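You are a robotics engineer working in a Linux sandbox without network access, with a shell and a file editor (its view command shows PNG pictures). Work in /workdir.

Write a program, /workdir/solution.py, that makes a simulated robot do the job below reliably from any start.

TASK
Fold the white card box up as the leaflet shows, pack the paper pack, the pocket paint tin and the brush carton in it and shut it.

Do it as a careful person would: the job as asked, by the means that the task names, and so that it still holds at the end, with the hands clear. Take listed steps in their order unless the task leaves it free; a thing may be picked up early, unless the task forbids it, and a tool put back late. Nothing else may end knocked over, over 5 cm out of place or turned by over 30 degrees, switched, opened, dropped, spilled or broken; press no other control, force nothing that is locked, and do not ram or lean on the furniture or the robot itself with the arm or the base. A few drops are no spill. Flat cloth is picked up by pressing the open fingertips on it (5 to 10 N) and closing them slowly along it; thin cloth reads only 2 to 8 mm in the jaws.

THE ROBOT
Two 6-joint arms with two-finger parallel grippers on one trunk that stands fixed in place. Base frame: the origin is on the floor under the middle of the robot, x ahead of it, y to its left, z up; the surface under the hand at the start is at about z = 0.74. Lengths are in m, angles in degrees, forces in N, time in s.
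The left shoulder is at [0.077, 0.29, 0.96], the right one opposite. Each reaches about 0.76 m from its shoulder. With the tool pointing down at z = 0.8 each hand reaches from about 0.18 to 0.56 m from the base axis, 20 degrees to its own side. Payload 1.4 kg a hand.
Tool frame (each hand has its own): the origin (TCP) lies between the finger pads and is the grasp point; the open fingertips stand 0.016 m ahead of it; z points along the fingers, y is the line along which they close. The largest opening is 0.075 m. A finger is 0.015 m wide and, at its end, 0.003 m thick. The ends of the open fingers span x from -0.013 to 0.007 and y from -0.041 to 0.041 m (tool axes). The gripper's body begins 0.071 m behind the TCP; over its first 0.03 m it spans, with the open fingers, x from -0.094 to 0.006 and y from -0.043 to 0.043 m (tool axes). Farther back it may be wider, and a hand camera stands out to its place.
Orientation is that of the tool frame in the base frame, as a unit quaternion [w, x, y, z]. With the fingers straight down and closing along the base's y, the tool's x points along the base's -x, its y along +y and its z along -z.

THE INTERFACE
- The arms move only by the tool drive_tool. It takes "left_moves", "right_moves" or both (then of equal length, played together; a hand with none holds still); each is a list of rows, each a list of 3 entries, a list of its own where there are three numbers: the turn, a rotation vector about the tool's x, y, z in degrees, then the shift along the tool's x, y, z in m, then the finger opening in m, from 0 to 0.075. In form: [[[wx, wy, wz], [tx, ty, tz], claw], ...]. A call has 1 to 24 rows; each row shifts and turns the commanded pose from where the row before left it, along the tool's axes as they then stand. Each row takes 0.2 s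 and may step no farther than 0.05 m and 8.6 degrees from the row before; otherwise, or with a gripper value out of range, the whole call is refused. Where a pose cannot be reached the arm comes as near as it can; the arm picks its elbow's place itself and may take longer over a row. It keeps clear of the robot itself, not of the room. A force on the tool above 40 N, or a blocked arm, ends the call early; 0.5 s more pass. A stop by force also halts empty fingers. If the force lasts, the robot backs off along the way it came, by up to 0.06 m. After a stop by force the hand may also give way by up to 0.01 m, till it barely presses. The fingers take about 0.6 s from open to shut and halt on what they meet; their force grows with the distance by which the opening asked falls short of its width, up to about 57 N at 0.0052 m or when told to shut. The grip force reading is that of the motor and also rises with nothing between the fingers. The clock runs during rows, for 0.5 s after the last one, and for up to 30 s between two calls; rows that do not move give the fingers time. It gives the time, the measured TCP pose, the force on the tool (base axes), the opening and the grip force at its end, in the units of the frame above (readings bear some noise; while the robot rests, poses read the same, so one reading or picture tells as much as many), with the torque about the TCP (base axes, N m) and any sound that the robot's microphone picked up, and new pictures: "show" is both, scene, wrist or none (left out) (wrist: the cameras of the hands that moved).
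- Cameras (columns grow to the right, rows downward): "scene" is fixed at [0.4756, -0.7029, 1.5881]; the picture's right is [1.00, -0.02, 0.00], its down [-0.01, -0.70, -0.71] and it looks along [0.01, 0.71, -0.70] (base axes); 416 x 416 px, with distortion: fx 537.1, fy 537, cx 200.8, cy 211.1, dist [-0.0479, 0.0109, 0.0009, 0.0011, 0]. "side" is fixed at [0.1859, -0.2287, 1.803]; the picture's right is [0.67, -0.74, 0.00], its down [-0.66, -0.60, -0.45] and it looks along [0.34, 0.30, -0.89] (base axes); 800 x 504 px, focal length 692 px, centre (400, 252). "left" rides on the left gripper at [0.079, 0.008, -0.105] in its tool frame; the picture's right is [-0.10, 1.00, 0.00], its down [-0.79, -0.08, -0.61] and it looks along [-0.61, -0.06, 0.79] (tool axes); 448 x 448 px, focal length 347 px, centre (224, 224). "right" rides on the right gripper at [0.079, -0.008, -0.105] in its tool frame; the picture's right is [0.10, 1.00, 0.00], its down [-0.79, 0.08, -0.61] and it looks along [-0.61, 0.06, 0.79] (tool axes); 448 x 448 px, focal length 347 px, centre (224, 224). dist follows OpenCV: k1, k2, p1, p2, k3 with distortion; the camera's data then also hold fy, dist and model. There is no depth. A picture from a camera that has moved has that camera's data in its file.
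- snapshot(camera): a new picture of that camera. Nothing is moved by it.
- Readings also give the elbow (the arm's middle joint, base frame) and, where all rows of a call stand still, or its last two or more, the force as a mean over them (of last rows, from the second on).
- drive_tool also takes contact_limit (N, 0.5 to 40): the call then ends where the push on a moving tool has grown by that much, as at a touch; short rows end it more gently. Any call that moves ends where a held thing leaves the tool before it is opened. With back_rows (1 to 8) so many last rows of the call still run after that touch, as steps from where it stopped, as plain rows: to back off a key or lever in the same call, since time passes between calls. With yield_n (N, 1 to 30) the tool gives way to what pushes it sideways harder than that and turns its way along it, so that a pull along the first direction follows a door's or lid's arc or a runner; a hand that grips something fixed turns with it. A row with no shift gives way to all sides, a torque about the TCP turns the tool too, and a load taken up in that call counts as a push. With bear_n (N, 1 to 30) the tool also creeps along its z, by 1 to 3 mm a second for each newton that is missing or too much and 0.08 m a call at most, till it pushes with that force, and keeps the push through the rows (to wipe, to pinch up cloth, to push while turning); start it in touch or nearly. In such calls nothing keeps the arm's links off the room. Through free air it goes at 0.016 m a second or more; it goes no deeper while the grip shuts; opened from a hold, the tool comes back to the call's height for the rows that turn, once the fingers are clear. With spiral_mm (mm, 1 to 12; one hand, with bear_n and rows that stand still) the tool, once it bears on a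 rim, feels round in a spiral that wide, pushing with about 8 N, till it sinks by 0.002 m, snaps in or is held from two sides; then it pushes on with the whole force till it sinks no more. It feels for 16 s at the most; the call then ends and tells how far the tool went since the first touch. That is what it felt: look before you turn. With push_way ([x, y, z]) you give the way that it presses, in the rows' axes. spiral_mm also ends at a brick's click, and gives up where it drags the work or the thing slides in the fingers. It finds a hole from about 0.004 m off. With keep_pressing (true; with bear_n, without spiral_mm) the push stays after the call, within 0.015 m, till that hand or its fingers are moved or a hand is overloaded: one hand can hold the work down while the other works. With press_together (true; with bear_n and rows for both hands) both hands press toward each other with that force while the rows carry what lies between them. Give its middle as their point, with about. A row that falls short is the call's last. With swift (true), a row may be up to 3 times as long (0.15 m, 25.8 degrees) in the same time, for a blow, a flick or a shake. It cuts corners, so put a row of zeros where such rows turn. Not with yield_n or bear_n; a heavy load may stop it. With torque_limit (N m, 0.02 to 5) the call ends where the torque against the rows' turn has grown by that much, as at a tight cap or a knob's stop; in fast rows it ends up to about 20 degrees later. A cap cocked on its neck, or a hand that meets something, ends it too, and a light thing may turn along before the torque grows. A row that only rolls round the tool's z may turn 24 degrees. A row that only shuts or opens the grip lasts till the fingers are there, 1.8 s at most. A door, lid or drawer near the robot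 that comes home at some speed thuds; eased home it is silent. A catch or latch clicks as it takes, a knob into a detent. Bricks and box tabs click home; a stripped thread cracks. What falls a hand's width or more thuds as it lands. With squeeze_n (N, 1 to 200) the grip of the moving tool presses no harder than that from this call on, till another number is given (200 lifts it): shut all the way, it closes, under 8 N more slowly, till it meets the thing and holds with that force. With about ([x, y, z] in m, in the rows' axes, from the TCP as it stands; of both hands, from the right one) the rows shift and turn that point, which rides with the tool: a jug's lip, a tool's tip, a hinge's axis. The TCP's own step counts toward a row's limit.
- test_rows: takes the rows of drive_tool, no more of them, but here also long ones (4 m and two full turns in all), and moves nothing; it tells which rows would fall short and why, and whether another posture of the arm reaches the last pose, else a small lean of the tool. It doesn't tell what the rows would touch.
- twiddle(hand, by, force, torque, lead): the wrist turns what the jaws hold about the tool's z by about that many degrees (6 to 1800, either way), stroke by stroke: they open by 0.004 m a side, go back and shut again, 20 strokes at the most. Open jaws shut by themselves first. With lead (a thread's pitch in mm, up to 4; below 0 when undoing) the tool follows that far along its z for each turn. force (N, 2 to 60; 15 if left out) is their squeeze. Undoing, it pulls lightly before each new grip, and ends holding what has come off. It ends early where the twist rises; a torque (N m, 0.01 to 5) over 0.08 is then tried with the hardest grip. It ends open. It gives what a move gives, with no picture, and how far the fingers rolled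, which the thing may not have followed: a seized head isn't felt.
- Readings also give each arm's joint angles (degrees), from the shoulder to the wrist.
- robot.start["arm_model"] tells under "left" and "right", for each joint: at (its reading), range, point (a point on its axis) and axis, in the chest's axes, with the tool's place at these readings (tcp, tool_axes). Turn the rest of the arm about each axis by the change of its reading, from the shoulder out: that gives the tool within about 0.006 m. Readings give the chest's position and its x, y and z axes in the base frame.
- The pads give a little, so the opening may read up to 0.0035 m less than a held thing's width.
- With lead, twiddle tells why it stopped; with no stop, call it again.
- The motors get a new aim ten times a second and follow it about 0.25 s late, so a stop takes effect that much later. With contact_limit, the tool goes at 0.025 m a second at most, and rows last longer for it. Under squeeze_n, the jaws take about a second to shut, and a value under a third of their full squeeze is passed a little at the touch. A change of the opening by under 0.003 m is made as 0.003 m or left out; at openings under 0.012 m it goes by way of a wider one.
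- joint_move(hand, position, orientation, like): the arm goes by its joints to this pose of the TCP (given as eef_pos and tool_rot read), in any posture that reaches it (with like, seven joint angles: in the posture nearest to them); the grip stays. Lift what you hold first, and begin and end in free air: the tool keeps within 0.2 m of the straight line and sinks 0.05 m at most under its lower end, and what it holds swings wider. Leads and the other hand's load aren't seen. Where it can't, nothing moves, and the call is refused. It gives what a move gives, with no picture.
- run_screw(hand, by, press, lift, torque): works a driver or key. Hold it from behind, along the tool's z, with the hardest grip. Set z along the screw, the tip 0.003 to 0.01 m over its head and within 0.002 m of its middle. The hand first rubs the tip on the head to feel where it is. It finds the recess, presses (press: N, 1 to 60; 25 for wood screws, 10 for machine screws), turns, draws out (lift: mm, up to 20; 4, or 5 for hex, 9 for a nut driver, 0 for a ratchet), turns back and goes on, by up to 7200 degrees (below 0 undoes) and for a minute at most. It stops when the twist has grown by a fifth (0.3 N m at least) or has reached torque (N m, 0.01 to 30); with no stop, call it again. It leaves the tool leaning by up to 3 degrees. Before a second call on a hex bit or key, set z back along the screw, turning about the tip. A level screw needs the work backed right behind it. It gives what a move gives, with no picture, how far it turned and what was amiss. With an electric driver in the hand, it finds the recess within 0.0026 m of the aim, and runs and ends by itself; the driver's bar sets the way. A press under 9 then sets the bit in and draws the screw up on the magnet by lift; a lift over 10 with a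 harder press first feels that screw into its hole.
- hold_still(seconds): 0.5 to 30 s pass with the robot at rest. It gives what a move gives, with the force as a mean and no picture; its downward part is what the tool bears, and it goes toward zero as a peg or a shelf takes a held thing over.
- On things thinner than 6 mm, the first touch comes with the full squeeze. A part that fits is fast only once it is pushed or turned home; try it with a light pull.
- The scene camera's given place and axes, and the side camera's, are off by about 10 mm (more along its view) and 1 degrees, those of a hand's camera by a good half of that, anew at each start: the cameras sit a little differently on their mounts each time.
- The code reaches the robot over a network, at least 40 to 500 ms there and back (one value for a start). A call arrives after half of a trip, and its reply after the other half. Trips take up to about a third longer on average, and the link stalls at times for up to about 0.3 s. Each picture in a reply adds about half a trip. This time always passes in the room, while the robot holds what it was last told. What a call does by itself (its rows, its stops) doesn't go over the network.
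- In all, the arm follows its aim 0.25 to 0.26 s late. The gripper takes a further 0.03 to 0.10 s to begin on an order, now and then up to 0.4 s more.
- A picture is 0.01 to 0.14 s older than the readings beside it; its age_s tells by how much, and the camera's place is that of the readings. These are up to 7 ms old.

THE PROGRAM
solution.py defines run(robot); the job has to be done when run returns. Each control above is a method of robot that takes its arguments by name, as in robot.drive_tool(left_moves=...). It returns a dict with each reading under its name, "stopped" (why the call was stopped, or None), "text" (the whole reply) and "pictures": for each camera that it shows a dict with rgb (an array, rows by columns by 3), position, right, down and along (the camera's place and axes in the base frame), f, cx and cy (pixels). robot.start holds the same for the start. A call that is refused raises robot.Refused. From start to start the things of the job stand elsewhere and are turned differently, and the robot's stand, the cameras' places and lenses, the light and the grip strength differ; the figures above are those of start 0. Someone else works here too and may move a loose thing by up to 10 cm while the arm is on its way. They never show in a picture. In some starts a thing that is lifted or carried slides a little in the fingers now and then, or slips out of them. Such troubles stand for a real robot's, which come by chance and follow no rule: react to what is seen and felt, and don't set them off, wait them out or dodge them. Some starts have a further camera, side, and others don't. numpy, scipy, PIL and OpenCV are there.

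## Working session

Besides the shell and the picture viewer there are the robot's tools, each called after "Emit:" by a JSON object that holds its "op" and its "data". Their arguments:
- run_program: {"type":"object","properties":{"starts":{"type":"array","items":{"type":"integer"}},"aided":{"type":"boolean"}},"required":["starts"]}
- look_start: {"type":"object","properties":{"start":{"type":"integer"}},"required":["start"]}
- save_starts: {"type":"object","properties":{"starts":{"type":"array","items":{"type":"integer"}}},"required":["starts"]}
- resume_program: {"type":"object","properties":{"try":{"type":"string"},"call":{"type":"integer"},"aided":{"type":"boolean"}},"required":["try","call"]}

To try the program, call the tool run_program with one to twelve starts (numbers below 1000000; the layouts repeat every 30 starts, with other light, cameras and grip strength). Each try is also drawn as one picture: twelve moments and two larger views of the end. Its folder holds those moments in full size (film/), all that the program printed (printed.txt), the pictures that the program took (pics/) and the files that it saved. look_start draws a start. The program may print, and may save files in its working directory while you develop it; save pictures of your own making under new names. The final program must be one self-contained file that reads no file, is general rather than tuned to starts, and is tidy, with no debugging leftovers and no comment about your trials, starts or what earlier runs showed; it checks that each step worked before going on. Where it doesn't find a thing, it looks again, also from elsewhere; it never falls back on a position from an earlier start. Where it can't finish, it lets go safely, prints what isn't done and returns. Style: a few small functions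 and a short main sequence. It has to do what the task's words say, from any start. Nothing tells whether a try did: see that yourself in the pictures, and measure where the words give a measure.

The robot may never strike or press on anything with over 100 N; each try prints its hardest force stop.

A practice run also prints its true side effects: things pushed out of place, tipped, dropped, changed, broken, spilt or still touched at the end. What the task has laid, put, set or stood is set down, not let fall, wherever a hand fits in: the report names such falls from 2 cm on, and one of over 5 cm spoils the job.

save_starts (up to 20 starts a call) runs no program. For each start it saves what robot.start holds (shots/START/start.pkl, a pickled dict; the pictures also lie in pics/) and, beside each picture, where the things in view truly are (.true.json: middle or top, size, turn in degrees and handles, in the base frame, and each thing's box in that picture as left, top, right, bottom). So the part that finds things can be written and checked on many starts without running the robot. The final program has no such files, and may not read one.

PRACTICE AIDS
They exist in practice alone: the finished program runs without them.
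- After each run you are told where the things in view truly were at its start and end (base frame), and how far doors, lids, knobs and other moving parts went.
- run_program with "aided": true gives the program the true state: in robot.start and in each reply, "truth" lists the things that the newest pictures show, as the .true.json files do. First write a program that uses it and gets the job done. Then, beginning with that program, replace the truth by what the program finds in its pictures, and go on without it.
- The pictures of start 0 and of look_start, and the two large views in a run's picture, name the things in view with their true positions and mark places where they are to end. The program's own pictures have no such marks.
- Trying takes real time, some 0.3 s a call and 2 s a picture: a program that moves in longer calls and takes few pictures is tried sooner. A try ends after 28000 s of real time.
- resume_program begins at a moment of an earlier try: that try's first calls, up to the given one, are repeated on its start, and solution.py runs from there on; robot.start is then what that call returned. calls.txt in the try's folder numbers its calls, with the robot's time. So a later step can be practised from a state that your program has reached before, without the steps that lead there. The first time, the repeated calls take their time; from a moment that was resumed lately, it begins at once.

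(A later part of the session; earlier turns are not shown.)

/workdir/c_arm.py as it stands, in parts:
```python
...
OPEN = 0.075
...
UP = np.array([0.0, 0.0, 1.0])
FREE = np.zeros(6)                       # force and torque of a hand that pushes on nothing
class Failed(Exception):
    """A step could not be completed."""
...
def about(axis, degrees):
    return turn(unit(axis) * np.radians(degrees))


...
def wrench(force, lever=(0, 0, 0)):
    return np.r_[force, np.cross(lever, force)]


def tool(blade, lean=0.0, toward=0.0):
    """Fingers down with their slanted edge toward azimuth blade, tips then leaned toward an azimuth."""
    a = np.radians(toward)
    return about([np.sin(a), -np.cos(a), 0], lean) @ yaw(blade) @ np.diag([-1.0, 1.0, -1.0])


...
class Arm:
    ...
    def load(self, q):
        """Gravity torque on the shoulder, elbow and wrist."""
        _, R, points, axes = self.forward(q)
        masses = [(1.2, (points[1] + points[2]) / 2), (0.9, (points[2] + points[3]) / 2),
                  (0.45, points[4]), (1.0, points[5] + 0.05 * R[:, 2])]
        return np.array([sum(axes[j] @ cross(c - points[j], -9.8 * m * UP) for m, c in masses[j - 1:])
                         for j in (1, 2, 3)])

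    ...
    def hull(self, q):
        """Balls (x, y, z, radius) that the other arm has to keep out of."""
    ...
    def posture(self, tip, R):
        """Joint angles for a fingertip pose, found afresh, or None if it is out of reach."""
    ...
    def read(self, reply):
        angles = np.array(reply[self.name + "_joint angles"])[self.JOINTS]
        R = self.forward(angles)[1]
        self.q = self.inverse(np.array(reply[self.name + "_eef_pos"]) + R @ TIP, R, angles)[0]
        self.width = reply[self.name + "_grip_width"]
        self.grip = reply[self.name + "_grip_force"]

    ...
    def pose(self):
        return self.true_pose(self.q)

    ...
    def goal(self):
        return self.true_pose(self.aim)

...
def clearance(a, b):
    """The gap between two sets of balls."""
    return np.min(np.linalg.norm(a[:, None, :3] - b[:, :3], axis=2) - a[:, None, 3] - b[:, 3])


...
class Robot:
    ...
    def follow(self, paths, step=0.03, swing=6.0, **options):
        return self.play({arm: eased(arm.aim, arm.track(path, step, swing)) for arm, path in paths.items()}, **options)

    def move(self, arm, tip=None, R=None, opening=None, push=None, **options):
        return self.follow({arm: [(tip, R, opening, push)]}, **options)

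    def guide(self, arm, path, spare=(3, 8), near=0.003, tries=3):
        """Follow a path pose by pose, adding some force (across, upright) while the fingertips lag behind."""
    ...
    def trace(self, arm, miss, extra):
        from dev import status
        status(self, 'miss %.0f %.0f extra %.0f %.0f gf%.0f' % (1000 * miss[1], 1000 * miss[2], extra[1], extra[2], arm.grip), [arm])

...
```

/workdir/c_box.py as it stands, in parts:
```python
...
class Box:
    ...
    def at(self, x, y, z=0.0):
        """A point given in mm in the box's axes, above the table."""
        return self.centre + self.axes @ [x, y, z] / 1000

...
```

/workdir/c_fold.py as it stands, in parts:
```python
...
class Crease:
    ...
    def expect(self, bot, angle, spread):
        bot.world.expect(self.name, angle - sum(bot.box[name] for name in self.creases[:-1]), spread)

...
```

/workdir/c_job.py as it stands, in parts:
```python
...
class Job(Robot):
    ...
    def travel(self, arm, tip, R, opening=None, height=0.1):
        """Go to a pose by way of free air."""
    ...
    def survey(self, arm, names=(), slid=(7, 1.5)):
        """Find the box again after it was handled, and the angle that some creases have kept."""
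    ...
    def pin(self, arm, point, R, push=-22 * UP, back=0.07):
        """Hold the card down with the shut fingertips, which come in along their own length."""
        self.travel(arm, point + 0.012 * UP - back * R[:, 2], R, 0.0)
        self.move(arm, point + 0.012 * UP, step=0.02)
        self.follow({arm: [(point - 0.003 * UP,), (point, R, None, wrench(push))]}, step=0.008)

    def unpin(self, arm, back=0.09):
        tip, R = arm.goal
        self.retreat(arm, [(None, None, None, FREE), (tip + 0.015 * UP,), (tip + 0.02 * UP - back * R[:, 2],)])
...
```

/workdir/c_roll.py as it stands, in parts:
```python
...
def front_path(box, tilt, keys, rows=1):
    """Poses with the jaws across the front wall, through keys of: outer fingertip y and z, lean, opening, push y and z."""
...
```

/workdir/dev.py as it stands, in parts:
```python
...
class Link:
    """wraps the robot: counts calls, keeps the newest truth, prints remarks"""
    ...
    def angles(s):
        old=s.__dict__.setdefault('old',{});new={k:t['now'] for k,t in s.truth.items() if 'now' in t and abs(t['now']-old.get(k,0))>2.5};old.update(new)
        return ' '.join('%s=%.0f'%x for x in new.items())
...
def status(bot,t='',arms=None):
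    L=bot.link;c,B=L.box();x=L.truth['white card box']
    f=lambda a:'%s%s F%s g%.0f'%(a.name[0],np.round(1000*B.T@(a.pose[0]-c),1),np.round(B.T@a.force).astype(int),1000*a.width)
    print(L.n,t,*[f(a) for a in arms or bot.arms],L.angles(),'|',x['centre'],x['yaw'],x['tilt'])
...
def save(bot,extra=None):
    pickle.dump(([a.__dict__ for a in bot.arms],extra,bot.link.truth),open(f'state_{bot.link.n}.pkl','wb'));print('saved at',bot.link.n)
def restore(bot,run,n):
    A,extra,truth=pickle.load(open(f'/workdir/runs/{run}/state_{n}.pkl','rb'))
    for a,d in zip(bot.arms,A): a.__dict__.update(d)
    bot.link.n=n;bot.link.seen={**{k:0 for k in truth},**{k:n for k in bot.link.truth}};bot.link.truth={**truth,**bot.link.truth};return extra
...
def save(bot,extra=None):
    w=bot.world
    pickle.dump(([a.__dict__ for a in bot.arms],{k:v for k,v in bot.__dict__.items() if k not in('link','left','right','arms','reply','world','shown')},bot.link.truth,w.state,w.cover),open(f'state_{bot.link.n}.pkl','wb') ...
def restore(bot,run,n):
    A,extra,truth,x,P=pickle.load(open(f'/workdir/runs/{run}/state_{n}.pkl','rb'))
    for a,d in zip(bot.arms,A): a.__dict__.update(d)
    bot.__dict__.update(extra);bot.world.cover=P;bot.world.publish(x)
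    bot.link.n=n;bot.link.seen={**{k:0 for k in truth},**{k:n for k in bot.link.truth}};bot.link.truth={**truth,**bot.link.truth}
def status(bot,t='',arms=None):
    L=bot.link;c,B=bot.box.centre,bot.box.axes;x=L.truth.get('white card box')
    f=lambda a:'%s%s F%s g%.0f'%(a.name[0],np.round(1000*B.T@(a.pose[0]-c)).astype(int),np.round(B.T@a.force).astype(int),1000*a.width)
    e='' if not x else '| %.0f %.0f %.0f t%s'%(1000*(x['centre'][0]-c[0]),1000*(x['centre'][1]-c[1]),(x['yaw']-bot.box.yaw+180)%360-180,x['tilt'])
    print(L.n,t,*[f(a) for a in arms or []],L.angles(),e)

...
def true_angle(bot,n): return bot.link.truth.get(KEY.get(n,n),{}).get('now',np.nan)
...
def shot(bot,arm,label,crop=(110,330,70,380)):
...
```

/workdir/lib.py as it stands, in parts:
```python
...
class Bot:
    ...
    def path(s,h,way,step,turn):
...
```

Emit:
{"op": "resume_program", "data": {"try": "045_start18", "call": 360, "aided": true}}

```text
start 18: the program ran to its end; ended at 791 s after 34 calls; force stops 0; side effects: kit box is still touched; kit box front is still touched; kit box inner is still touched; picture: runs/046_start18/film.png
truly, at the start (base frame, m): white card box middle [0.425, 0.082, 0.741], turned 0.0 degrees; paper pack middle [0.293, -0.107, 0.748], turned 147.0 degrees; white card box inside top [0.425, 0.083, 0.743], turned 0.0 degrees; pocket paint tin middle [0.311, -0.221, 0.749], turned -162.0 degrees; brush carton middle [0.585, -0.137, 0.748], turned -134.0 degrees; white card box left side middle [0.313, 0.081, 0.741], turned to 0.0 degrees (shut 90.0, open 0.0); white card box left back ear middle [0.313, 0.182, 0.741], turned to 0.0 degrees (shut 90.0, open 0.0); white card box left front ear middle [0.313, -0.021, 0.741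], turned to -0.0 degrees (shut 90.0, open 0.0); white card box back wall middle [0.424, 0.183, 0.741], turned to -0.0 degrees (shut 90.0, open 0.0); white card box front wall middle [0.425, -0.02, 0.741], turned to -0.0 degrees (shut 90.0, open 0.0); white card box wall top middle [0.425, -0.049, 0.741], turned to -0.0 degrees (shut 90.0, open 0.0); white card box left lid wing middle [0.323, 0.283, 0.741], turned to 0.0 degrees (shut 90.0, open 0.0); white card box inner wall middle [0.425, -0.077, 0.741], turned to -0.0 degrees (shut 90.0, open 0.0); white card box lid middle [0.424, 0.28, 0.741], turned to 0.0 degrees (shut 90.0, open 0.0); white card box right side middle [0.536, 0.082, 0.741], turned to 0.0 degrees (shut 90.0, open 0.0); white card box right back ear middle [0.536, 0.183, 0.741], turned to 0.0 degrees (shut 90.0, open 0.0)
truly, at the end (base frame, m): white card box middle [0.401, 0.179, 0.743], turned -3.0 degrees; paper pack middle [0.293, -0.107, 0.748], turned 147.0 degrees; white card box inside top [0.401, 0.181, 0.745], turned -3.0 degrees; pocket paint tin middle [0.311, -0.221, 0.749], turned -162.0 degrees; brush carton middle [0.585, -0.137, 0.748], turned -134.0 degrees; white card box front wall middle [0.397, 0.103, 0.771], turned to 90.5 degrees (shut 90.0, open 0.0); white card box inner wall middle [0.397, 0.11, 0.774], turned to 121.4 degrees (shut 90.0, open 0.0); white card box wall top middle [0.397, 0.107, 0.797], turned to 55.7 degrees (shut 90.0, open 0.0); white card box left front ear middle [0.339, 0.109, 0.772], turned to 89.9 degrees (shut 90.0, open 0.0); white card box right front ear middle [0.455, 0.104, 0.772], turned to 89.9 degrees (shut 90.0, open 0.0); white card box back wall middle [0.406, 0.281, 0.741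], turned to 1.5 degrees (shut 90.0, open 0.0); white card box right back ear middle [0.466, 0.259, 0.767], turned to 70.4 degrees (shut 90.0, open 0.0); white card box left back ear middle [0.345, 0.262, 0.767], turned to 77.1 degrees (shut 90.0, open 0.0); white card box right side middle [0.488, 0.175, 0.769], turned to 87.6 degrees (shut 90.0, open 0.0); white card box left side middle [0.313, 0.184, 0.769], turned to 87.6 degrees (shut 90.0, open 0.0); white card box lid middle [0.411, 0.377, 0.746], turned to 3.9 degrees (shut 90.0, open 0.0)
truly, parts that move: white card box left side turns from 90 (shut) to 0 (open) degrees: 0 at the start, 0 to 87.6 on the way, 87.6 at the end; white card box left back ear turns from 90 (shut) to 0 (open) degrees: 0 at the start, 0 to 77.1 on the way, 77.1 at the end; white card box left front ear turns from 90 (shut) to 0 (open) degrees: -0 at the start, -0 to 104.9 on the way, 89.9 at the end; white card box back wall turns from 90 (shut) to 0 (open) degrees: -0 at the start, -0.8 to 1.5 on the way, 1.5 at the end; white card box front wall turns from 90 (shut) to 0 (open) degrees: -0 at the start, -0 to 92.9 on the way, 90.5 at the end; white card box wall top turns from 90 (shut) to 0 (open) degrees: -0 at the start, -0 to 55.7 on the way, 55.7 at the end; white card box left lid wing turns from 90 (shut) to 0 (open) degrees: 0 at the start, 0 to 88.6 on the way, 88.6 at the end; white card box inner wall turns from 90 (shut) to 0 (open) degrees: -0 at the start, -0 to 123.5 on the way, 121.4 at the end
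363 miss 2 2 extra 2 -0 gf0 r(-1,-64,71)F(1,4,2)g75  | 17 -2 -1 t0
364 miss -1 0 extra 1 -0 gf1 r(-1,-64,69)F(1,3,3)g65 front=82 | 17 -2 -1 t0
367 miss -3 -3 extra -1 -0 gf1 r(-0,-65,68)F(1,1,2)g55 LF=90 front=87 RF=89 | 17 -2 -1 t0
370 miss -0 -1 extra -2 0 gf1 r(2,-70,62)F(0,1,1)g45 LF=87 front=83 | 17 -2 -1 t0
374 miss -3 -2 extra -3 1 gf1 r(2,-68,54)F(-1,0,-4)g46 inner=74 | 17 -2 -1 t0
377 miss -1 -5 extra -1 -2 gf3 r(1,-71,50)F(1,3,-14)g46 LF=91 inner=80 | 17 -2 -1 t0
380 miss -9 -8 extra -2 -4 gf4 r(3,-66,46)F(1,-1,-19)g42 L=78 LF=105 front=93 inner=83 R=78 RF=103 | 17 -2 -1 t0
383 miss -10 -13 extra -3 -8 gf4 r(2,-66,43)F(1,-2,-28)g37 top=9 inner=87 | 17 -2 -1 t0
386 miss -3 22 extra -3 -4 gf1 r(2,-74,2)F(1,-4,-19)g28 L=87 LF=90 top=38 inner=124 R=87 RF=90 | 17 -3 -1 t0
saved at 387
390 miss -4 16 extra -3 8 gf6 r(1,-72,6)F(-2,-1,-1)g19 top=44 | 17 -7 -1 t0
393 miss 2 11 extra -3 8 gf30 r(-4,-78,11)F(-2,-1,5)g12 top=56 | 14 -9 -3 t2
saved at 394
```

```bash
cd /workdir && cat > solution.py <<'E'
import sys; sys.path.insert(0,'/workdir')
from c_roll import *
from dev import *
def run(robot):
    bot=Job(Link(robot));L,R=bot.arms;w=bot.world
    restore(bot,'046_start18',394);bot.link.angles()
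    def go(y,z,lean,op,fy,fz,t='',**k):
        tip,Q,_,push=front_path(bot.box,10,[[y,z,lean,0,fy,fz]])[0]
        bot.move(R,tip,Q,op/1000,push,step=0.008,swing=4,**k)
        status(bot,t+' gf%.0f %s'%(R.grip,[true_angle(bot,n) for n in('front','top','inner')]),[R])
    go(-80,10,2,0,0,-3,'full')
    go(-80,25,2,16,2,0,'open')
    go(-80,35,2,16,2,0,'up')
    go(-80,35,2,0,1,0,'sq25',squeeze_n=25)
    go(-80,33,2,0,1,-15)
    go(-80,31,2,0,1,-30)
    go(-80,33,2,0,1,0)
    go(-80,33,2,0,1,0,'sq15',squeeze_n=15)
    go(-80,28,2,0,1,-30)
    go(-80,20,2,0,1,0)
    shot(bot,R,'');shot(bot,'side','');
E
```

```text
(no output)
```

Emit:
{"op": "resume_program", "data": {"try": "046_start18", "call": 394, "aided": true}}

```text
start 18: the program ran to its end; ended at 805 s after 12 calls; force stops 0; side effects: kit box is still touched; kit box front is still touched; kit box inner is still touched; picture: runs/047_start18/film.png
truly, at the start (base frame, m): white card box middle [0.425, 0.082, 0.741], turned 0.0 degrees; paper pack middle [0.293, -0.107, 0.748], turned 147.0 degrees; white card box inside top [0.425, 0.083, 0.743], turned 0.0 degrees; pocket paint tin middle [0.311, -0.221, 0.749], turned -162.0 degrees; brush carton middle [0.585, -0.137, 0.748], turned -134.0 degrees; white card box left side middle [0.313, 0.081, 0.741], turned to 0.0 degrees (shut 90.0, open 0.0); white card box left back ear middle [0.313, 0.182, 0.741], turned to 0.0 degrees (shut 90.0, open 0.0); white card box left front ear middle [0.313, -0.021, 0.741], turned to -0.0 degrees (shut 90.0, open 0.0); white card box back wall middle [0.424, 0.183, 0.741], turned to -0.0 degrees (shut 90.0, open 0.0); white card box front wall middle [0.425, -0.02, 0.741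], turned to -0.0 degrees (shut 90.0, open 0.0); white card box wall top middle [0.425, -0.049, 0.741], turned to -0.0 degrees (shut 90.0, open 0.0); white card box left lid wing middle [0.323, 0.283, 0.741], turned to 0.0 degrees (shut 90.0, open 0.0); white card box inner wall middle [0.425, -0.077, 0.741], turned to -0.0 degrees (shut 90.0, open 0.0); white card box lid middle [0.424, 0.28, 0.741], turned to 0.0 degrees (shut 90.0, open 0.0); white card box right side middle [0.536, 0.082, 0.741], turned to 0.0 degrees (shut 90.0, open 0.0); white card box right back ear middle [0.536, 0.183, 0.741], turned to 0.0 degrees (shut 90.0, open 0.0)
truly, at the end (base frame, m): white card box middle [0.4, 0.179, 0.741], turned -3.0 degrees; paper pack middle [0.293, -0.107, 0.748], turned 147.0 degrees; white card box inside top [0.4, 0.18, 0.743], turned -3.0 degrees; pocket paint tin middle [0.311, -0.221, 0.749], turned -162.0 degrees; brush carton middle [0.585, -0.137, 0.748], turned -134.0 degrees; white card box wall top middle [0.397, 0.106, 0.793], turned to 59.4 degrees (shut 90.0, open 0.0); white card box inner wall middle [0.397, 0.109, 0.77], turned to 120.1 degrees (shut 90.0, open 0.0); white card box front wall middle [0.397, 0.102, 0.767], turned to 90.5 degrees (shut 90.0, open 0.0); white card box right front ear middle [0.455, 0.103, 0.768], turned to 90.0 degrees (shut 90.0, open 0.0); white card box back wall middle [0.405, 0.28, 0.741], turned to 0.0 degrees (shut 90.0, open 0.0); white card box left front ear middle [0.339, 0.108, 0.768], turned to 90.0 degrees (shut 90.0, open 0.0); white card box right back ear middle [0.465, 0.258, 0.767], turned to 70.4 degrees (shut 90.0, open 0.0); white card box left back ear middle [0.344, 0.261, 0.767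], turned to 77.1 degrees (shut 90.0, open 0.0); white card box right side middle [0.488, 0.174, 0.767], turned to 87.9 degrees (shut 90.0, open 0.0); white card box left side middle [0.313, 0.183, 0.767], turned to 87.8 degrees (shut 90.0, open 0.0); white card box lid middle [0.41, 0.377, 0.746], turned to 3.9 degrees (shut 90.0, open 0.0)
truly, parts that move: white card box left side turns from 90 (shut) to 0 (open) degrees: 0 at the start, 0 to 87.8 on the way, 87.8 at the end; white card box left back ear turns from 90 (shut) to 0 (open) degrees: 0 at the start, 0 to 77.1 on the way, 77.1 at the end; white card box left front ear turns from 90 (shut) to 0 (open) degrees: -0 at the start, -0 to 104.9 on the way, 90 at the end; white card box back wall turns from 90 (shut) to 0 (open) degrees: -0 at the start, -0 to 1.5 on the way, 0 at the end; white card box front wall turns from 90 (shut) to 0 (open) degrees: -0 at the start, -0 to 92.9 on the way, 90.5 at the end; white card box wall top turns from 90 (shut) to 0 (open) degrees: -0 at the start, -0 to 59.4 on the way, 59.4 at the end; white card box left lid wing turns from 90 (shut) to 0 (open) degrees: 0 at the start, 0 to 0 on the way, 0 at the end; white card box inner wall turns from 90 (shut) to 0 (open) degrees: -0 at the start, -0 to 123.5 on the way, 120.1 at the end
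395 full gf55 [90.5, 58.5, 120.9] r(-3,-79,6)F(0,0,-6)g9 top=58 | 14 -9 -3 t0
396 open gf2 [90.0, 49.4, 119.3] r(-1,-74,22)F(1,2,-0)g16 top=49 | 13 -9 -3 t0
397 up gf4 [89.8, 45.5, 117.9] r(-1,-75,34)F(1,2,-2)g16 top=46 inner=118 | 13 -9 -3 t0
398 sq25 gf24 [90.6, 53.2, 123.1] r(-1,-77,34)F(1,2,-2)g9 top=53 inner=123 | 13 -9 -3 t0
399  gf38 [90.6, 57.3, 121.7] r(-2,-79,29)F(1,4,-28)g8 top=57 | 13 -9 -3 t0
400  gf38 [90.5, 58.3, 120.9] r(-5,-83,19)F(0,1,-35)g8  | 13 -9 -3 t0
401  gf39 [90.5, 59.1, 120.3] r(-1,-79,31)F(1,2,-5)g8 inner=120 | 13 -9 -3 t0
402 sq15 gf38 [90.5, 59.2, 120.2] r(-1,-79,32)F(1,2,-5)g8  | 13 -9 -3 t0
403  gf39 [90.5, 59.3, 120.1] r(-6,-83,18)F(0,1,-33)g8  | 13 -9 -3 t0
404  gf39 [90.5, 59.4, 120.1] r(-1,-78,30)F(1,3,-9)g8  | 13 -9 -3 t0
```

```bash
cd /workdir && cat > t_plan3.py <<'E'
from c_roll import *
import pickle,types,time
st=pickle.load(open('shots/18/start.pkl','rb'))
L,R=Arm(st,'left'),Arm(st,'right')
for place in((387,188,0),(420,220,0)):
  box=Box(place,np.zeros(len(NAMES)))
  for xr,tilt in itertools.product((0,-45,45),(10,26)):
    q=R.posture(box.at(xr,-73,25),box.axes@tool(0,tilt,0))
    if q is None: print(place,xr,tilt,'no');continue
    H=R.hull(q);res=[]
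    for xl,lean,tw,bl in itertools.product((-70,70),(15,25,35),(-90,-45,-135,0,180),range(-120,121,30)):
        p=L.posture(box.at(xl,-71,56),box.axes@tool(bl,lean,tw))
        if p is not None: res.append((round(1000*clearance(H,L.hull(p))),xl,lean,tw,bl))
    res.sort(reverse=True)
    print(place,xr,tilt,res[:2],[r for r in res if r[2]<30][:1])
E
python t_plan3.py
```

```text
(387, 188, 0) 0 10 [(23, 70, 35, -135, 90), (20, -70, 35, -90, 60)] [(7, -70, 25, -45, 90)]
(387, 188, 0) 0 26 [(33, 70, 35, -135, 90), (33, 70, 25, -135, 90)] [(33, 70, 25, -135, 90)]
(387, 188, 0) -45 10 [(45, 70, 35, -135, 90), (32, 70, 25, -135, 60)] [(32, 70, 25, -135, 60)]
(387, 188, 0) -45 26 [(67, 70, 25, -135, 90), (64, 70, 35, -90, 90)] [(67, 70, 25, -135, 90)]
(387, 188, 0) 45 10 no
(387, 188, 0) 45 26 [(-5, -70, 35, -90, 60), (-8, -70, 35, -90, 90)] [(-10, -70, 25, -90, 60)]
(420, 220, 0) 0 10 no
(420, 220, 0) 0 26 [(31, 70, 25, -135, 90), (23, 70, 35, -90, 90)] [(31, 70, 25, -135, 90)]
(420, 220, 0) -45 10 no
(420, 220, 0) -45 26 [(60, 70, 35, -90, 90), (52, 70, 35, -90, -30)] [(48, 70, 15, -135, 90)]
(420, 220, 0) 45 10 no
(420, 220, 0) 45 26 no
```

```bash
cd /workdir && cat > solution.py <<'E'
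import sys; sys.path.insert(0,'/workdir')
from c_roll import *
from dev import *
def run(robot):
    bot=Job(Link(robot));L,R=bot.arms;w=bot.world
    restore(bot,'046_start18',394);bot.link.angles()
    def rep(t,a): status(bot,t+' gf%.0f %s'%(R.grip,[true_angle(bot,n) for n in('front','top','inner')]),a)
    def go(y,z,lean,op,fy,fz,t='',**k):
        tip,Q,_,push=front_path(bot.box,10,[[y,z,lean,0,fy,fz]])[0]
        bot.move(R,tip,Q,op/1000,push,step=0.008,swing=4,**k);rep(t,[R])
    go(-80,20,0,16,2,0,'open')
    go(-80,22,0,0,0,-4,'sq',squeeze_n=12)
    bot.unpin(L)
    for n,a in(('front',90),('top',55),('inner',122),('left side',88),('right side',88),('left front ear',90),('right front ear',90)): w.expect(n,a,2)
    bot.survey(L)
    Q=bot.box.axes@tool(90,32,-135);P=bot.box.at(65,-75,57)
    bot.travel(L,P+0.02*UP-0.05*Q[:,2],Q,0.0,0.1)
    bot.move(L,P+0.012*UP,step=0.01);shot(bot,L,'');shot(bot,R,'');save(bot)
    bot.move(L,P-0.003*UP,step=0.005);rep('touch',[L])
    for f in(8,14,20,26,32):
        bot.move(L,P-0.003*UP,Q,0.0,wrench(-f*UP));rep('press',[L])
    shot(bot,L,'');shot(bot,R,'');save(bot)
    bot.move(R,opening=0.016,squeeze_n=200);rep('open',[R])
    bot.move(R,opening=0.03);rep('open',[R])
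E
```

```text
(no output)
```

Emit:
{"op": "resume_program", "data": {"try": "046_start18", "call": 394, "aided": true}}

```text
start 18: the program crashed; ended at 796 s after 5 calls; force stops 0; side effects: kit box front is still touched; kit box inner is still touched; picture: runs/048_start18/film.png
truly, at the start (base frame, m): white card box middle [0.425, 0.082, 0.741], turned 0.0 degrees; paper pack middle [0.293, -0.107, 0.748], turned 147.0 degrees; white card box inside top [0.425, 0.083, 0.743], turned 0.0 degrees; pocket paint tin middle [0.311, -0.221, 0.749], turned -162.0 degrees; brush carton middle [0.585, -0.137, 0.748], turned -134.0 degrees; white card box left side middle [0.313, 0.081, 0.741], turned to 0.0 degrees (shut 90.0, open 0.0); white card box left back ear middle [0.313, 0.182, 0.741], turned to 0.0 degrees (shut 90.0, open 0.0); white card box left front ear middle [0.313, -0.021, 0.741], turned to -0.0 degrees (shut 90.0, open 0.0); white card box back wall middle [0.424, 0.183, 0.741], turned to -0.0 degrees (shut 90.0, open 0.0); white card box front wall middle [0.425, -0.02, 0.741], turned to -0.0 degrees (shut 90.0, open 0.0); white card box wall top middle [0.425, -0.049, 0.741], turned to -0.0 degrees (shut 90.0, open 0.0); white card box left lid wing middle [0.323, 0.283, 0.741], turned to 0.0 degrees (shut 90.0, open 0.0); white card box inner wall middle [0.425, -0.077, 0.741], turned to -0.0 degrees (shut 90.0, open 0.0); white card box lid middle [0.424, 0.28, 0.741], turned to 0.0 degrees (shut 90.0, open 0.0); white card box right side middle [0.536, 0.082, 0.741], turned to 0.0 degrees (shut 90.0, open 0.0); white card box right back ear middle [0.536, 0.183, 0.741], turned to 0.0 degrees (shut 90.0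, open 0.0)
truly, at the end (base frame, m): white card box middle [0.401, 0.178, 0.742], turned -2.0 degrees; paper pack middle [0.293, -0.107, 0.748], turned 147.0 degrees; white card box inside top [0.401, 0.18, 0.743], turned -2.0 degrees; pocket paint tin middle [0.311, -0.221, 0.749], turned -162.0 degrees; brush carton middle [0.585, -0.137, 0.748], turned -134.0 degrees; white card box inner wall middle [0.398, 0.108, 0.77], turned to 120.4 degrees (shut 90.0, open 0.0); white card box front wall middle [0.398, 0.102, 0.767], turned to 90.5 degrees (shut 90.0, open 0.0); white card box wall top middle [0.398, 0.105, 0.793], turned to 58.7 degrees (shut 90.0, open 0.0); white card box left front ear middle [0.34, 0.107, 0.768], turned to 90.0 degrees (shut 90.0, open 0.0); white card box right front ear middle [0.456, 0.103, 0.768], turned to 90.0 degrees (shut 90.0, open 0.0); white card box right back ear middle [0.465, 0.258, 0.768], turned to 70.4 degrees (shut 90.0, open 0.0); white card box left back ear middle [0.344, 0.26, 0.768], turned to 77.1 degrees (shut 90.0, open 0.0); white card box left side middle [0.313, 0.181, 0.767], turned to 87.8 degrees (shut 90.0, open 0.0); white card box right side middle [0.488, 0.175, 0.767], turned to 87.8 degrees (shut 90.0, open 0.0); white card box back wall middle [0.404, 0.28, 0.742], turned to -0.0 degrees (shut 90.0, open 0.0); white card box lid middle [0.408, 0.376, 0.746], turned to 3.9 degrees (shut 90.0, open 0.0)
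truly, parts that move: white card box left side turns from 90 (shut) to 0 (open) degrees: 0 at the start, 0 to 87.8 on the way, 87.8 at the end; white card box left back ear turns from 90 (shut) to 0 (open) degrees: 0 at the start, 0 to 77.1 on the way, 77.1 at the end; white card box left front ear turns from 90 (shut) to 0 (open) degrees: -0 at the start, -0 to 90 on the way, 90 at the end; white card box back wall turns from 90 (shut) to 0 (open) degrees: -0 at the start, -0 to 1.5 on the way, -0 at the end; white card box front wall turns from 90 (shut) to 0 (open) degrees: -0 at the start, -0 to 90.5 on the way, 90.5 at the end; white card box wall top turns from 90 (shut) to 0 (open) degrees: -0 at the start, -0 to 58.7 on the way, 58.7 at the end; white card box left lid wing turns from 90 (shut) to 0 (open) degrees: 0 at the start, 0 to 0 on the way, 0 at the end; white card box inner wall turns from 90 (shut) to 0 (open) degrees: -0 at the start, -0 to 122.9 on the way, 120.4 at the end
395 open gf3 [90.3, 46.6, 121.1] r(-4,-74,22)F(1,3,-8)g16 top=47 | 13 -9 -3 t0
396 sq gf8 [90.5, 50.7, 122.9] r(-3,-77,22)F(1,0,-6)g12 top=51 | 13 -9 -3 t0
399 see at 383 181 -1 [0.8 0. ]
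Traceback (most recent call last):
  File "solution.py", line 17, in run
    bot.travel(L,P+0.02*UP-0.05*Q[:,2],Q,0.0,0.1)
    ~~~~~~~~~~^^^^^^^^^^^^^^^^^^^^^^^^^^^^^^^^^^^
  File "/workdir/c_job.py", line 44, in travel
    raise Failed(f"the {arm.name} hand cannot get there")
c_arm.Failed: the left hand cannot get there
```

```bash
cd /workdir && python - <<'E'
s=open('solution.py').read()
s=s.replace("""    Q=bot.box.axes@tool(90,32,-135);P=bot.box.at(65,-75,57)
""","""    P=bot.box.at(65,-73,57);H=R.hull(R.q);res=[]
    for lean,tw,bl in itertools.product((15,25,35),(-90,-45,-135),range(-120,121,30)):
        Q=bot.box.axes@tool(bl,lean,tw);qs=[L.posture(p,Q) for p in(P,P+0.045*UP-0.05*Q[:,2])]
        if all(q is not None for q in qs): res.append((round(1000*clearance(H,L.hull(qs[0]))),lean,tw,bl))
    res.sort(reverse=True);print(res[:6]);_,lean,tw,bl=res[0];Q=bot.box.axes@tool(bl,lean,tw)
""")
s=s.replace("    go(-80,22,0,0,0,-4,'sq',squeeze_n=12)\n","    go(-80,22,0,10,0,-4,'sq')\n")
open('solution.py','w').write(s)
E
```

```text
(no output)
```

Emit:
{"op": "resume_program", "data": {"try": "046_start18", "call": 394, "aided": true}}

```text
start 18: the program crashed; ended at 798 s after 6 calls; force stops 0; side effects: kit box front is still touched; kit box inner is still touched; picture: runs/049_start18/film.png
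truly, at the start (base frame, m): white card box middle [0.425, 0.082, 0.741], turned 0.0 degrees; paper pack middle [0.293, -0.107, 0.748], turned 147.0 degrees; white card box inside top [0.425, 0.083, 0.743], turned 0.0 degrees; pocket paint tin middle [0.311, -0.221, 0.749], turned -162.0 degrees; brush carton middle [0.585, -0.137, 0.748], turned -134.0 degrees; white card box left side middle [0.313, 0.081, 0.741], turned to 0.0 degrees (shut 90.0, open 0.0); white card box left back ear middle [0.313, 0.182, 0.741], turned to 0.0 degrees (shut 90.0, open 0.0); white card box left front ear middle [0.313, -0.021, 0.741], turned to -0.0 degrees (shut 90.0, open 0.0); white card box back wall middle [0.424, 0.183, 0.741], turned to -0.0 degrees (shut 90.0, open 0.0); white card box front wall middle [0.425, -0.02, 0.741], turned to -0.0 degrees (shut 90.0, open 0.0); white card box wall top middle [0.425, -0.049, 0.741], turned to -0.0 degrees (shut 90.0, open 0.0); white card box left lid wing middle [0.323, 0.283, 0.741], turned to 0.0 degrees (shut 90.0, open 0.0); white card box inner wall middle [0.425, -0.077, 0.741], turned to -0.0 degrees (shut 90.0, open 0.0); white card box lid middle [0.424, 0.28, 0.741], turned to 0.0 degrees (shut 90.0, open 0.0); white card box right side middle [0.536, 0.082, 0.741], turned to 0.0 degrees (shut 90.0, open 0.0); white card box right back ear middle [0.536, 0.183, 0.741], turned to 0.0 degrees (shut 90.0, open 0.0)
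truly, at the end (base frame, m): white card box middle [0.4, 0.179, 0.742], turned -3.0 degrees; paper pack middle [0.293, -0.107, 0.748], turned 147.0 degrees; white card box inside top [0.4, 0.18, 0.743], turned -3.0 degrees; pocket paint tin middle [0.311, -0.221, 0.749], turned -162.0 degrees; brush carton middle [0.585, -0.137, 0.748], turned -134.0 degrees; white card box inner wall middle [0.397, 0.11, 0.771], turned to 120.7 degrees (shut 90.0, open 0.0); white card box front wall middle [0.396, 0.102, 0.767], turned to 90.5 degrees (shut 90.0, open 0.0); white card box wall top middle [0.397, 0.106, 0.793], turned to 55.7 degrees (shut 90.0, open 0.0); white card box right back ear middle [0.465, 0.258, 0.768], turned to 70.4 degrees (shut 90.0, open 0.0); white card box left front ear middle [0.338, 0.109, 0.768], turned to 89.9 degrees (shut 90.0, open 0.0); white card box right front ear middle [0.455, 0.103, 0.768], turned to 89.9 degrees (shut 90.0, open 0.0); white card box right side middle [0.488, 0.174, 0.767], turned to 87.7 degrees (shut 90.0, open 0.0); white card box back wall middle [0.405, 0.28, 0.742], turned to -0.0 degrees (shut 90.0, open 0.0); white card box left back ear middle [0.344, 0.261, 0.768], turned to 77.1 degrees (shut 90.0, open 0.0); white card box left side middle [0.313, 0.183, 0.767], turned to 87.7 degrees (shut 90.0, open 0.0); white card box right lid wing middle [0.494, 0.374, 0.766], turned to 86.5 degrees (shut 90.0, open 0.0)
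truly, parts that move: white card box left side turns from 90 (shut) to 0 (open) degrees: 0 at the start, 0 to 87.7 on the way, 87.7 at the end; white card box left back ear turns from 90 (shut) to 0 (open) degrees: 0 at the start, 0 to 77.1 on the way, 77.1 at the end; white card box left front ear turns from 90 (shut) to 0 (open) degrees: -0 at the start, -0 to 89.9 on the way, 89.9 at the end; white card box back wall turns from 90 (shut) to 0 (open) degrees: -0 at the start, -0 to 1.5 on the way, -0 at the end; white card box front wall turns from 90 (shut) to 0 (open) degrees: -0 at the start, -0 to 90.5 on the way, 90.5 at the end; white card box wall top turns from 90 (shut) to 0 (open) degrees: -0 at the start, -0 to 55.7 on the way, 55.7 at the end; white card box left lid wing turns from 90 (shut) to 0 (open) degrees: 0 at the start, 0 to 0 on the way, 0 at the end; white card box inner wall turns from 90 (shut) to 0 (open) degrees: -0 at the start, -0 to 121.4 on the way, 120.7 at the end
395 open gf3 [90.3, 46.6, 121.1] r(-4,-74,22)F(1,3,-8)g16 top=47 | 13 -9 -3 t0
  STOP 396 stopped in row 1 (right hand): the held thing left the tool; the commanded pose is now the measured one
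396 sq gf6 [90.5, 55.0, 121.1] r(-3,-77,22)F(1,1,-7)g11 top=55 | 13 -9 -3 t0
  ! 397 left hand out of reach, approached as far as the arm can: row 3 (row 3: the arm would meet the other arm; short by 0.021 m and 1.0 degrees)
  ! 398 left hand out of reach, approached as far as the arm can: row 1 (row 1: the arm would meet the other arm; short by 0.026 m and 1.0 degrees)
  ! 399 left hand out of reach, approached as far as the arm can: row 1 (row 1: the arm would meet the other arm; short by 0.026 m and 1.0 degrees)
  ! 400 left hand out of reach, approached as far as the arm can: row 1 (row 1: the arm would meet the other arm; short by 0.026 m and 1.0 degrees)
Traceback (most recent call last):
  File "solution.py", line 13, in run
    bot.unpin(L)
    ~~~~~~~~~^^^
  File "/workdir/c_job.py", line 91, in unpin
    self.retreat(arm, [(None, None, None, FREE), (tip + 0.015 * UP,), (tip + 0.02 * UP - back * R[:, 2],)])
    ~~~~~~~~~~~~^^^^^^^^^^^^^^^^^^^^^^^^^^^^^^^^^^^^^^^^^^^^^^^^^^^^^^^^^^^^^^^^^^^^^^^^^^^^^^^^^^^^^^^^^^^
  File "/workdir/c_arm.py", line 301, in retreat
    raise Failed(f"the {arm.name} hand does not come free")
c_arm.Failed: the left hand does not come free
```

```bash
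cd /workdir && python - <<'E'
s=open('solution.py').read()
s=s.replace("    bot.unpin(L)\n","    t=L.goal[0];bot.follow({L:[(None,None,None,FREE),(t+[0,0.005,0.02],),(t+[0,0.03,0.07],),(t+[0,0.09,0.1],)]})\n")
s=s.replace("    go(-80,22,0,10,0,-4,'sq')\n","    go(-80,22,0,0,0,-4,'sq',squeeze_n=12)\n")
open('solution.py','w').write(s)
E
```

```text
(no output)
```

Emit:
{"op": "resume_program", "data": {"try": "046_start18", "call": 394, "aided": true}}

```text
start 18: the program crashed; ended at 800 s after 6 calls; force stops 0; side effects: kit box front is still touched; kit box inner is still touched; picture: runs/050_start18/film.png
truly, at the start (base frame, m): white card box middle [0.425, 0.082, 0.741], turned 0.0 degrees; paper pack middle [0.293, -0.107, 0.748], turned 147.0 degrees; white card box inside top [0.425, 0.083, 0.743], turned 0.0 degrees; pocket paint tin middle [0.311, -0.221, 0.749], turned -162.0 degrees; brush carton middle [0.585, -0.137, 0.748], turned -134.0 degrees; white card box left side middle [0.313, 0.081, 0.741], turned to 0.0 degrees (shut 90.0, open 0.0); white card box left back ear middle [0.313, 0.182, 0.741], turned to 0.0 degrees (shut 90.0, open 0.0); white card box left front ear middle [0.313, -0.021, 0.741], turned to -0.0 degrees (shut 90.0, open 0.0); white card box back wall middle [0.424, 0.183, 0.741], turned to -0.0 degrees (shut 90.0, open 0.0); white card box front wall middle [0.425, -0.02, 0.741], turned to -0.0 degrees (shut 90.0, open 0.0); white card box wall top middle [0.425, -0.049, 0.741], turned to -0.0 degrees (shut 90.0, open 0.0); white card box left lid wing middle [0.323, 0.283, 0.741], turned to 0.0 degrees (shut 90.0, open 0.0); white card box inner wall middle [0.425, -0.077, 0.741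], turned to -0.0 degrees (shut 90.0, open 0.0); white card box lid middle [0.424, 0.28, 0.741], turned to 0.0 degrees (shut 90.0, open 0.0); white card box right side middle [0.536, 0.082, 0.741], turned to 0.0 degrees (shut 90.0, open 0.0); white card box right back ear middle [0.536, 0.183, 0.741], turned to 0.0 degrees (shut 90.0, open 0.0)
truly, at the end (base frame, m): white card box middle [0.402, 0.177, 0.743], turned -2.0 degrees; paper pack middle [0.293, -0.107, 0.748], turned 147.0 degrees; white card box inside top [0.402, 0.179, 0.744], turned -2.0 degrees; pocket paint tin middle [0.311, -0.221, 0.749], turned -162.0 degrees; brush carton middle [0.585, -0.137, 0.748], turned -134.0 degrees; white card box inner wall middle [0.399, 0.108, 0.772], turned to 120.1 degrees (shut 90.0, open 0.0); white card box front wall middle [0.399, 0.101, 0.769], turned to 90.5 degrees (shut 90.0, open 0.0); white card box wall top middle [0.399, 0.105, 0.795], turned to 59.2 degrees (shut 90.0, open 0.0); white card box left front ear middle [0.341, 0.107, 0.769], turned to 90.0 degrees (shut 90.0, open 0.0); white card box right front ear middle [0.457, 0.102, 0.77], turned to 90.0 degrees (shut 90.0, open 0.0); white card box right side middle [0.489, 0.175, 0.768], turned to 87.9 degrees (shut 90.0, open 0.0); white card box right back ear middle [0.466, 0.258, 0.768], turned to 70.4 degrees (shut 90.0, open 0.0); white card box left side middle [0.314, 0.181, 0.768], turned to 87.8 degrees (shut 90.0, open 0.0); white card box back wall middle [0.405, 0.279, 0.742], turned to 0.1 degrees (shut 90.0, open 0.0); white card box left back ear middle [0.344, 0.259, 0.768], turned to 77.1 degrees (shut 90.0, open 0.0); white card box right lid wing middle [0.492, 0.374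, 0.766], turned to 86.5 degrees (shut 90.0, open 0.0)
truly, parts that move: white card box left side turns from 90 (shut) to 0 (open) degrees: 0 at the start, 0 to 87.8 on the way, 87.8 at the end; white card box left back ear turns from 90 (shut) to 0 (open) degrees: 0 at the start, 0 to 77.1 on the way, 77.1 at the end; white card box left front ear turns from 90 (shut) to 0 (open) degrees: -0 at the start, -0 to 90 on the way, 90 at the end; white card box back wall turns from 90 (shut) to 0 (open) degrees: -0 at the start, -0 to 1.5 on the way, 0.1 at the end; white card box front wall turns from 90 (shut) to 0 (open) degrees: -0 at the start, -0 to 90.5 on the way, 90.5 at the end; white card box wall top turns from 90 (shut) to 0 (open) degrees: -0 at the start, -0 to 59.2 on the way, 59.2 at the end; white card box left lid wing turns from 90 (shut) to 0 (open) degrees: 0 at the start, 0 to 0 on the way, 0 at the end; white card box inner wall turns from 90 (shut) to 0 (open) degrees: -0 at the start, -0 to 122.8 on the way, 120.1 at the end
395 open gf3 [90.3, 46.6, 121.1] r(-4,-74,22)F(1,3,-8)g16 top=47 | 13 -9 -3 t0
396 sq gf8 [90.5, 50.8, 122.8] r(-3,-77,22)F(1,-0,-4)g12 top=51 | 13 -9 -3 t0
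399 see at 383 181 -1 [0.7 0.6]
[(-9, 35, -90, 0), (-24, 35, -90, 30), (-29, 35, -90, -30), (-31, 35, -90, 90), (-31, 25, -90, 90), (-34, 15, -135, 60)]
  ! 400 left hand out of reach, approached as far as the arm can: row 10 (row 10: the arm would meet the other arm; short by 0.014 m and 6.0 degrees)
Traceback (most recent call last):
  File "solution.py", line 21, in run
    bot.travel(L,P+0.02*UP-0.05*Q[:,2],Q,0.0,0.1)
    ~~~~~~~~~~^^^^^^^^^^^^^^^^^^^^^^^^^^^^^^^^^^^
  File "/workdir/c_job.py", line 44, in travel
    raise Failed(f"the {arm.name} hand cannot get there")
c_arm.Failed: the left hand cannot get there
```

```bash
cd /workdir && cat > c_roll.py <<'E'
from c_fold import *
from dev import shot, save

# ---------------------------------------------------------------- the rolled front wall


def sideways(degrees):
    return np.array([np.cos(np.radians(degrees)), np.sin(np.radians(degrees))])


def front_pose(box, tilt, y, z, lean, opening, *push):
    """The jaws across the front wall, with the outer fingertip at (y, z) and a push (y, z)."""
    R = about(box.axes[:, 0], lean) @ box.axes @ tool(0, tilt, 0)
    return box.at(-25, *([y, z] + opening / 2 * sideways(lean))), R, opening / 1000, wrench(box.axes @ [0, *push])


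def raising(box, tilt):
    """The outer finger gets under the front wall and swings it up."""
    start, keys = max(box["front"], 0), []
    for angle in np.linspace(start, 83, 10):
        along, normal = sideways(180 - angle), sideways(90 - angle)
        y, z = [-70.5, -5.6] + np.interp(angle, [0, 45], [57, 51]) * along - 1.4 * normal
        force = np.interp(angle - start, [0, 15], [0, 4]) * normal - 2 * along * (angle < 50)
        keys.append([min(y, -83), max(z, 0.5), np.interp(angle, [45, 83], [42, 54]), 75, *force])
    y, z = keys[0][:2]
    return [front_pose(box, tilt, *key) for key in [[y - 18, z + 25, 42, 75, 0, 0], [y - 15, z, 42, 75, 0, -1]] + keys]


def hooking(box, tilt):
    """The inner fingertip comes down on the roll, while the outer one stays behind the front wall."""
    keys = [[-83, 42, 55, opening, 3, 0] for opening in (75, 65, 55, 45, 37)]
    return [front_pose(box, tilt, *key) for key in keys + [[-85, 35, 52, 34, 1, -6], [-86, 31, 50, 33, 0, -12]]]


def tucking(box, R):
    """Shut fingertips push the inner wall round."""
    path = []
    for angle in (-25, 0, 15, 30, 45, 60, 75, 88):
        crease = np.array([np.interp(angle, [20, 90], [-80, -71]), np.interp(angle, [0, 90], [57, 53])])
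        normal = sideways(90 - angle)
        force = -np.interp(angle, [-25, 0], [0, 6]) * normal - [1.5, 0]
        path.append((box.at(30, *(crease + 38 * sideways(-angle) + 3.5 * normal)), R, 0.0, wrench(box.axes @ [0, *force])))
    return path


def plan_roll(bot):
    box = bot.box
    for tilt in (0, 10, 20, 30):
        if all(bot.right.posture(*pose[:2]) is not None for pose in raising(box, tilt)[::2] + hooking(box, tilt)):
            return tilt, box.axes @ tool(0, 32, -90)
    raise Failed("the front wall is out of reach")


def roll_front(bot):
    left, right = bot.arms
    tilt, R = plan_roll(bot)
    H = np.concatenate([right.hull(right.posture(*p[:2])) for p in hooking(bot.box, tilt)[-2:]])
    print('  plan', tilt, [round(1000 * clearance(H, left.hull(left.posture(*p[:2])))) for p in tucking(bot.box, R)])
    bot.pin(left, bot.box.at(20, 25, 2.8), R, bot.box.axes @ [0, -2, -22], 0.03)
    tip, Q = raising(bot.box, tilt)[0][:2]
    bot.travel(right, tip + 0.03 * UP, Q, OPEN, 0.1)
    bot.survey(right, ("front",))
    bot.follow({right: raising(bot.box, tilt)}, step=0.01)
    bot.guide(right, hooking(bot.box, tilt), (3, 4)); shot(bot, right, 'hook')
    bot.tilt, bot.R = tilt, R; save(bot)


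def roll_rest(bot):
    left, right = bot.arms
    box, tilt, R = bot.box, bot.tilt, bot.R
    path = tucking(box, R)
    bot.follow({left: [(None, None, None, FREE), (box.at(20, 25, 20),), (box.at(30, -15, 80),)]}, step=0.015)
    shot(bot, left, 'over')
    bot.guide(left, path[:5], (4, 6)); shot(bot, right, 'half'); status(bot, 'right', [right])
    bot.move(right, *front_pose(box, tilt, -82, 27, 48, 30, 3, -14), step=0.005); status(bot, 'right', [right])
    bot.guide(left, path[5:], (4, 4)); shot(bot, right, 'home'); shot(bot, left, 'home'); save(bot)
    for force in (20, 26, 32):
        bot.move(right, *front_pose(box, tilt, -80, 25, 48, 29, 4, -force), step=0.005)
        status(bot, 'press %s' % [true_angle(bot, n) for n in ('front', 'top', 'inner')], [right, left])
    shot(bot, right, 'pressed')
E
cat > solution.py <<'E'
import sys; sys.path.insert(0,'/workdir')
from c_roll import *
from dev import *
def run(robot):
    bot=Job(Link(robot));L,R=bot.arms;w=bot.world
    restore(bot,'043_start18',349);bot.link.angles()
    roll_front(bot);roll_rest(bot)
    save(bot)
E
python - <<'E'
s=open('/workdir/c_arm.py').read()
s=s.replace("""        status(self, 'miss %.0f %.0f extra %.0f %.0f gf%.0f' % (1000 * miss[1], 1000 * miss[2], extra[1], extra[2], arm.grip), [arm])""","""        status(self, 'miss %.0f %.0f' % (1000 * miss[1], 1000 * miss[2]), [arm])""")
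open('/workdir/c_arm.py','w').write(s)
E
```

```text
(no output)
```

Emit:
{"op": "resume_program", "data": {"try": "043_start18", "call": 349, "aided": true}}

```text
start 18: the program ran to its end; ended at 801 s after 54 calls; force stops 0; side effects: kit box front is still touched; kit box inner is still touched; kit box right side is still touched; picture: runs/051_start18/film.png
truly, at the start (base frame, m): white card box middle [0.425, 0.082, 0.741], turned 0.0 degrees; paper pack middle [0.293, -0.107, 0.748], turned 147.0 degrees; white card box inside top [0.425, 0.083, 0.743], turned 0.0 degrees; pocket paint tin middle [0.311, -0.221, 0.749], turned -162.0 degrees; brush carton middle [0.585, -0.137, 0.748], turned -134.0 degrees; white card box left side middle [0.313, 0.081, 0.741], turned to 0.0 degrees (shut 90.0, open 0.0); white card box left back ear middle [0.313, 0.182, 0.741], turned to 0.0 degrees (shut 90.0, open 0.0); white card box left front ear middle [0.313, -0.021, 0.741], turned to -0.0 degrees (shut 90.0, open 0.0); white card box back wall middle [0.424, 0.183, 0.741], turned to -0.0 degrees (shut 90.0, open 0.0); white card box front wall middle [0.425, -0.02, 0.741], turned to -0.0 degrees (shut 90.0, open 0.0); white card box wall top middle [0.425, -0.049, 0.741], turned to -0.0 degrees (shut 90.0, open 0.0); white card box left lid wing middle [0.323, 0.283, 0.741], turned to 0.0 degrees (shut 90.0, open 0.0); white card box inner wall middle [0.425, -0.077, 0.741], turned to -0.0 degrees (shut 90.0, open 0.0); white card box lid middle [0.424, 0.28, 0.741], turned to 0.0 degrees (shut 90.0, open 0.0); white card box right side middle [0.536, 0.082, 0.741], turned to 0.0 degrees (shut 90.0, open 0.0); white card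 box right back ear middle [0.536, 0.183, 0.741], turned to 0.0 degrees (shut 90.0, open 0.0)
truly, at the end (base frame, m): white card box middle [0.408, 0.164, 0.762], turned -7.0 degrees; paper pack middle [0.293, -0.107, 0.748], turned 147.0 degrees; white card box inside top [0.409, 0.165, 0.764], turned -7.0 degrees; pocket paint tin middle [0.311, -0.221, 0.749], turned -162.0 degrees; brush carton middle [0.585, -0.137, 0.748], turned -134.0 degrees; white card box front wall middle [0.399, 0.084, 0.766], turned to 90.3 degrees (shut 90.0, open 0.0); white card box inner wall middle [0.4, 0.095, 0.777], turned to 127.1 degrees (shut 90.0, open 0.0); white card box left front ear middle [0.341, 0.094, 0.768], turned to 89.8 degrees (shut 90.0, open 0.0); white card box right front ear middle [0.457, 0.08, 0.768], turned to 89.8 degrees (shut 90.0, open 0.0); white card box wall top middle [0.398, 0.078, 0.793], turned to 29.2 degrees (shut 90.0, open 0.0); white card box right side middle [0.495, 0.146, 0.786], turned to 87.5 degrees (shut 90.0, open 0.0); white card box left side middle [0.321, 0.168, 0.786], turned to 87.5 degrees (shut 90.0, open 0.0); white card box right back ear middle [0.48, 0.231, 0.811], turned to 62.9 degrees (shut 90.0, open 0.0); white card box left back ear middle [0.357, 0.24, 0.809], turned to 77.0 degrees (shut 90.0, open 0.0); white card box back wall middle [0.42, 0.261, 0.789], turned to -2.6 degrees (shut 90.0, open 0.0); white card box lid middle [0.432, 0.353, 0.816], turned to 3.8 degrees (shut 90.0, open 0.0)
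truly, parts that move: white card box left side turns from 90 (shut) to 0 (open) degrees: 0 at the start, 0 to 87.5 on the way, 87.5 at the end; white card box left back ear turns from 90 (shut) to 0 (open) degrees: 0 at the start, 0 to 77.1 on the way, 77 at the end; white card box left front ear turns from 90 (shut) to 0 (open) degrees: -0 at the start, -0 to 93.9 on the way, 89.8 at the end; white card box back wall turns from 90 (shut) to 0 (open) degrees: -0 at the start, -2.6 to -0 on the way, -2.6 at the end; white card box front wall turns from 90 (shut) to 0 (open) degrees: -0 at the start, -0 to 90.4 on the way, 90.3 at the end; white card box wall top turns from 90 (shut) to 0 (open) degrees: -0 at the start, -0 to 29.2 on the way, 29.2 at the end; white card box left lid wing turns from 90 (shut) to 0 (open) degrees: 0 at the start, 0 to 0 on the way, 0 at the end; white card box inner wall turns from 90 (shut) to 0 (open) degrees: -0 at the start, -0 to 127.9 on the way, 127.1 at the end
  plan 0 [27, 27, 27, 27, 27, 28, 28, 28]
358 see front 13/13 at 388 189 -1 [0.5 0.7 0.7 0.7]
362 miss 5 6 r(-26,-66,66)F(1,5,3)g75 L=74 LF=82 front=69 R=73 RF=82 | 17 -3 -1 t0
363 miss 1 3 r(-26,-65,66)F(1,5,3)g66 LF=86 front=78 RF=86 | 17 -3 -1 t0
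366 miss -4 -5 r(-24,-63,69)F(0,1,2)g56 LF=91 front=87 RF=90 | 16 -3 -1 t0
369 miss -2 -4 r(-24,-68,65)F(0,1,1)g46 inner=59 | 16 -3 -1 t0
370 miss -1 -2 r(-25,-71,59)F(0,1,1)g37 LF=88 front=84 RF=88 | 16 -3 -1 t0
371 miss 0 -3 r(-26,-75,51)F(0,2,-9)g34 front=81 inner=74 RB=67 | 16 -3 -1 t0
374 miss -1 -3 r(-27,-74,46)F(1,3,-18)g35 inner=77 RB=64 | 16 -3 -1 t0
saved at 375
380 miss 3 2 l(29,-50,75)F(0,-1,-1)g0 L=77 LF=91 inner=85 R=77 RF=91 | 16 -3 -1 t0
381 miss -0 -1 l(29,-42,62)F(1,1,-5)g0  | 16 -3 -1 t0
384 miss 1 -5 l(28,-43,55)F(2,-4,-12)g0 L=80 LF=94 front=85 inner=93 R=80 RF=94 | 16 -3 -1 t0
387 miss 3 23 l(31,-47,17)F(-0,1,1)g0 L=86 LF=90 front=89 top=13 inner=123 R=86 RF=90 | 15 -11 0 t0
390 miss 3 12 l(29,-50,19)F(-1,-0,4)g0  | 15 -11 0 t1
391 right r(-24,-79,25)F(-0,-1,-12)g34  | 15 -11 0 t1
392 right r(-27,-76,27)F(-0,4,-14)g31  | 15 -11 0 t2
395 miss 1 5 l(29,-54,18)F(-0,-5,-1)g0 inner=126 | 16 -12 0 t1
396 miss -1 -1 l(29,-59,19)F(-0,-7,-2)g0  | 18 -15 -2 t1
  STOP 397 stopped in row 2 (right hand): the held thing left the tool; the commanded pose is now the measured one
saved at 399
  STOP 400 stopped in row 1 (right hand): the held thing left the tool; the commanded pose is now the measured one
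400 press [90.4, 26.9, 127.7] r(-27,-84,15)F(-0,7,-18)g29 l(33,-93,40)F(1,-3,-3)g0 back=-3 top=27 | 21 -25 -6 t15
401 press [90.3, 28.7, 127.3] r(-32,-87,7)F(-1,3,-20)g29 l(33,-93,40)F(1,-3,-3)g0  | 21 -25 -6 t16
402 press [90.3, 29.1, 127.1] r(-33,-88,5)F(-1,2,-26)g29 l(33,-94,41)F(1,-3,-3)g0  | 20 -25 -6 t16
saved at 403
```

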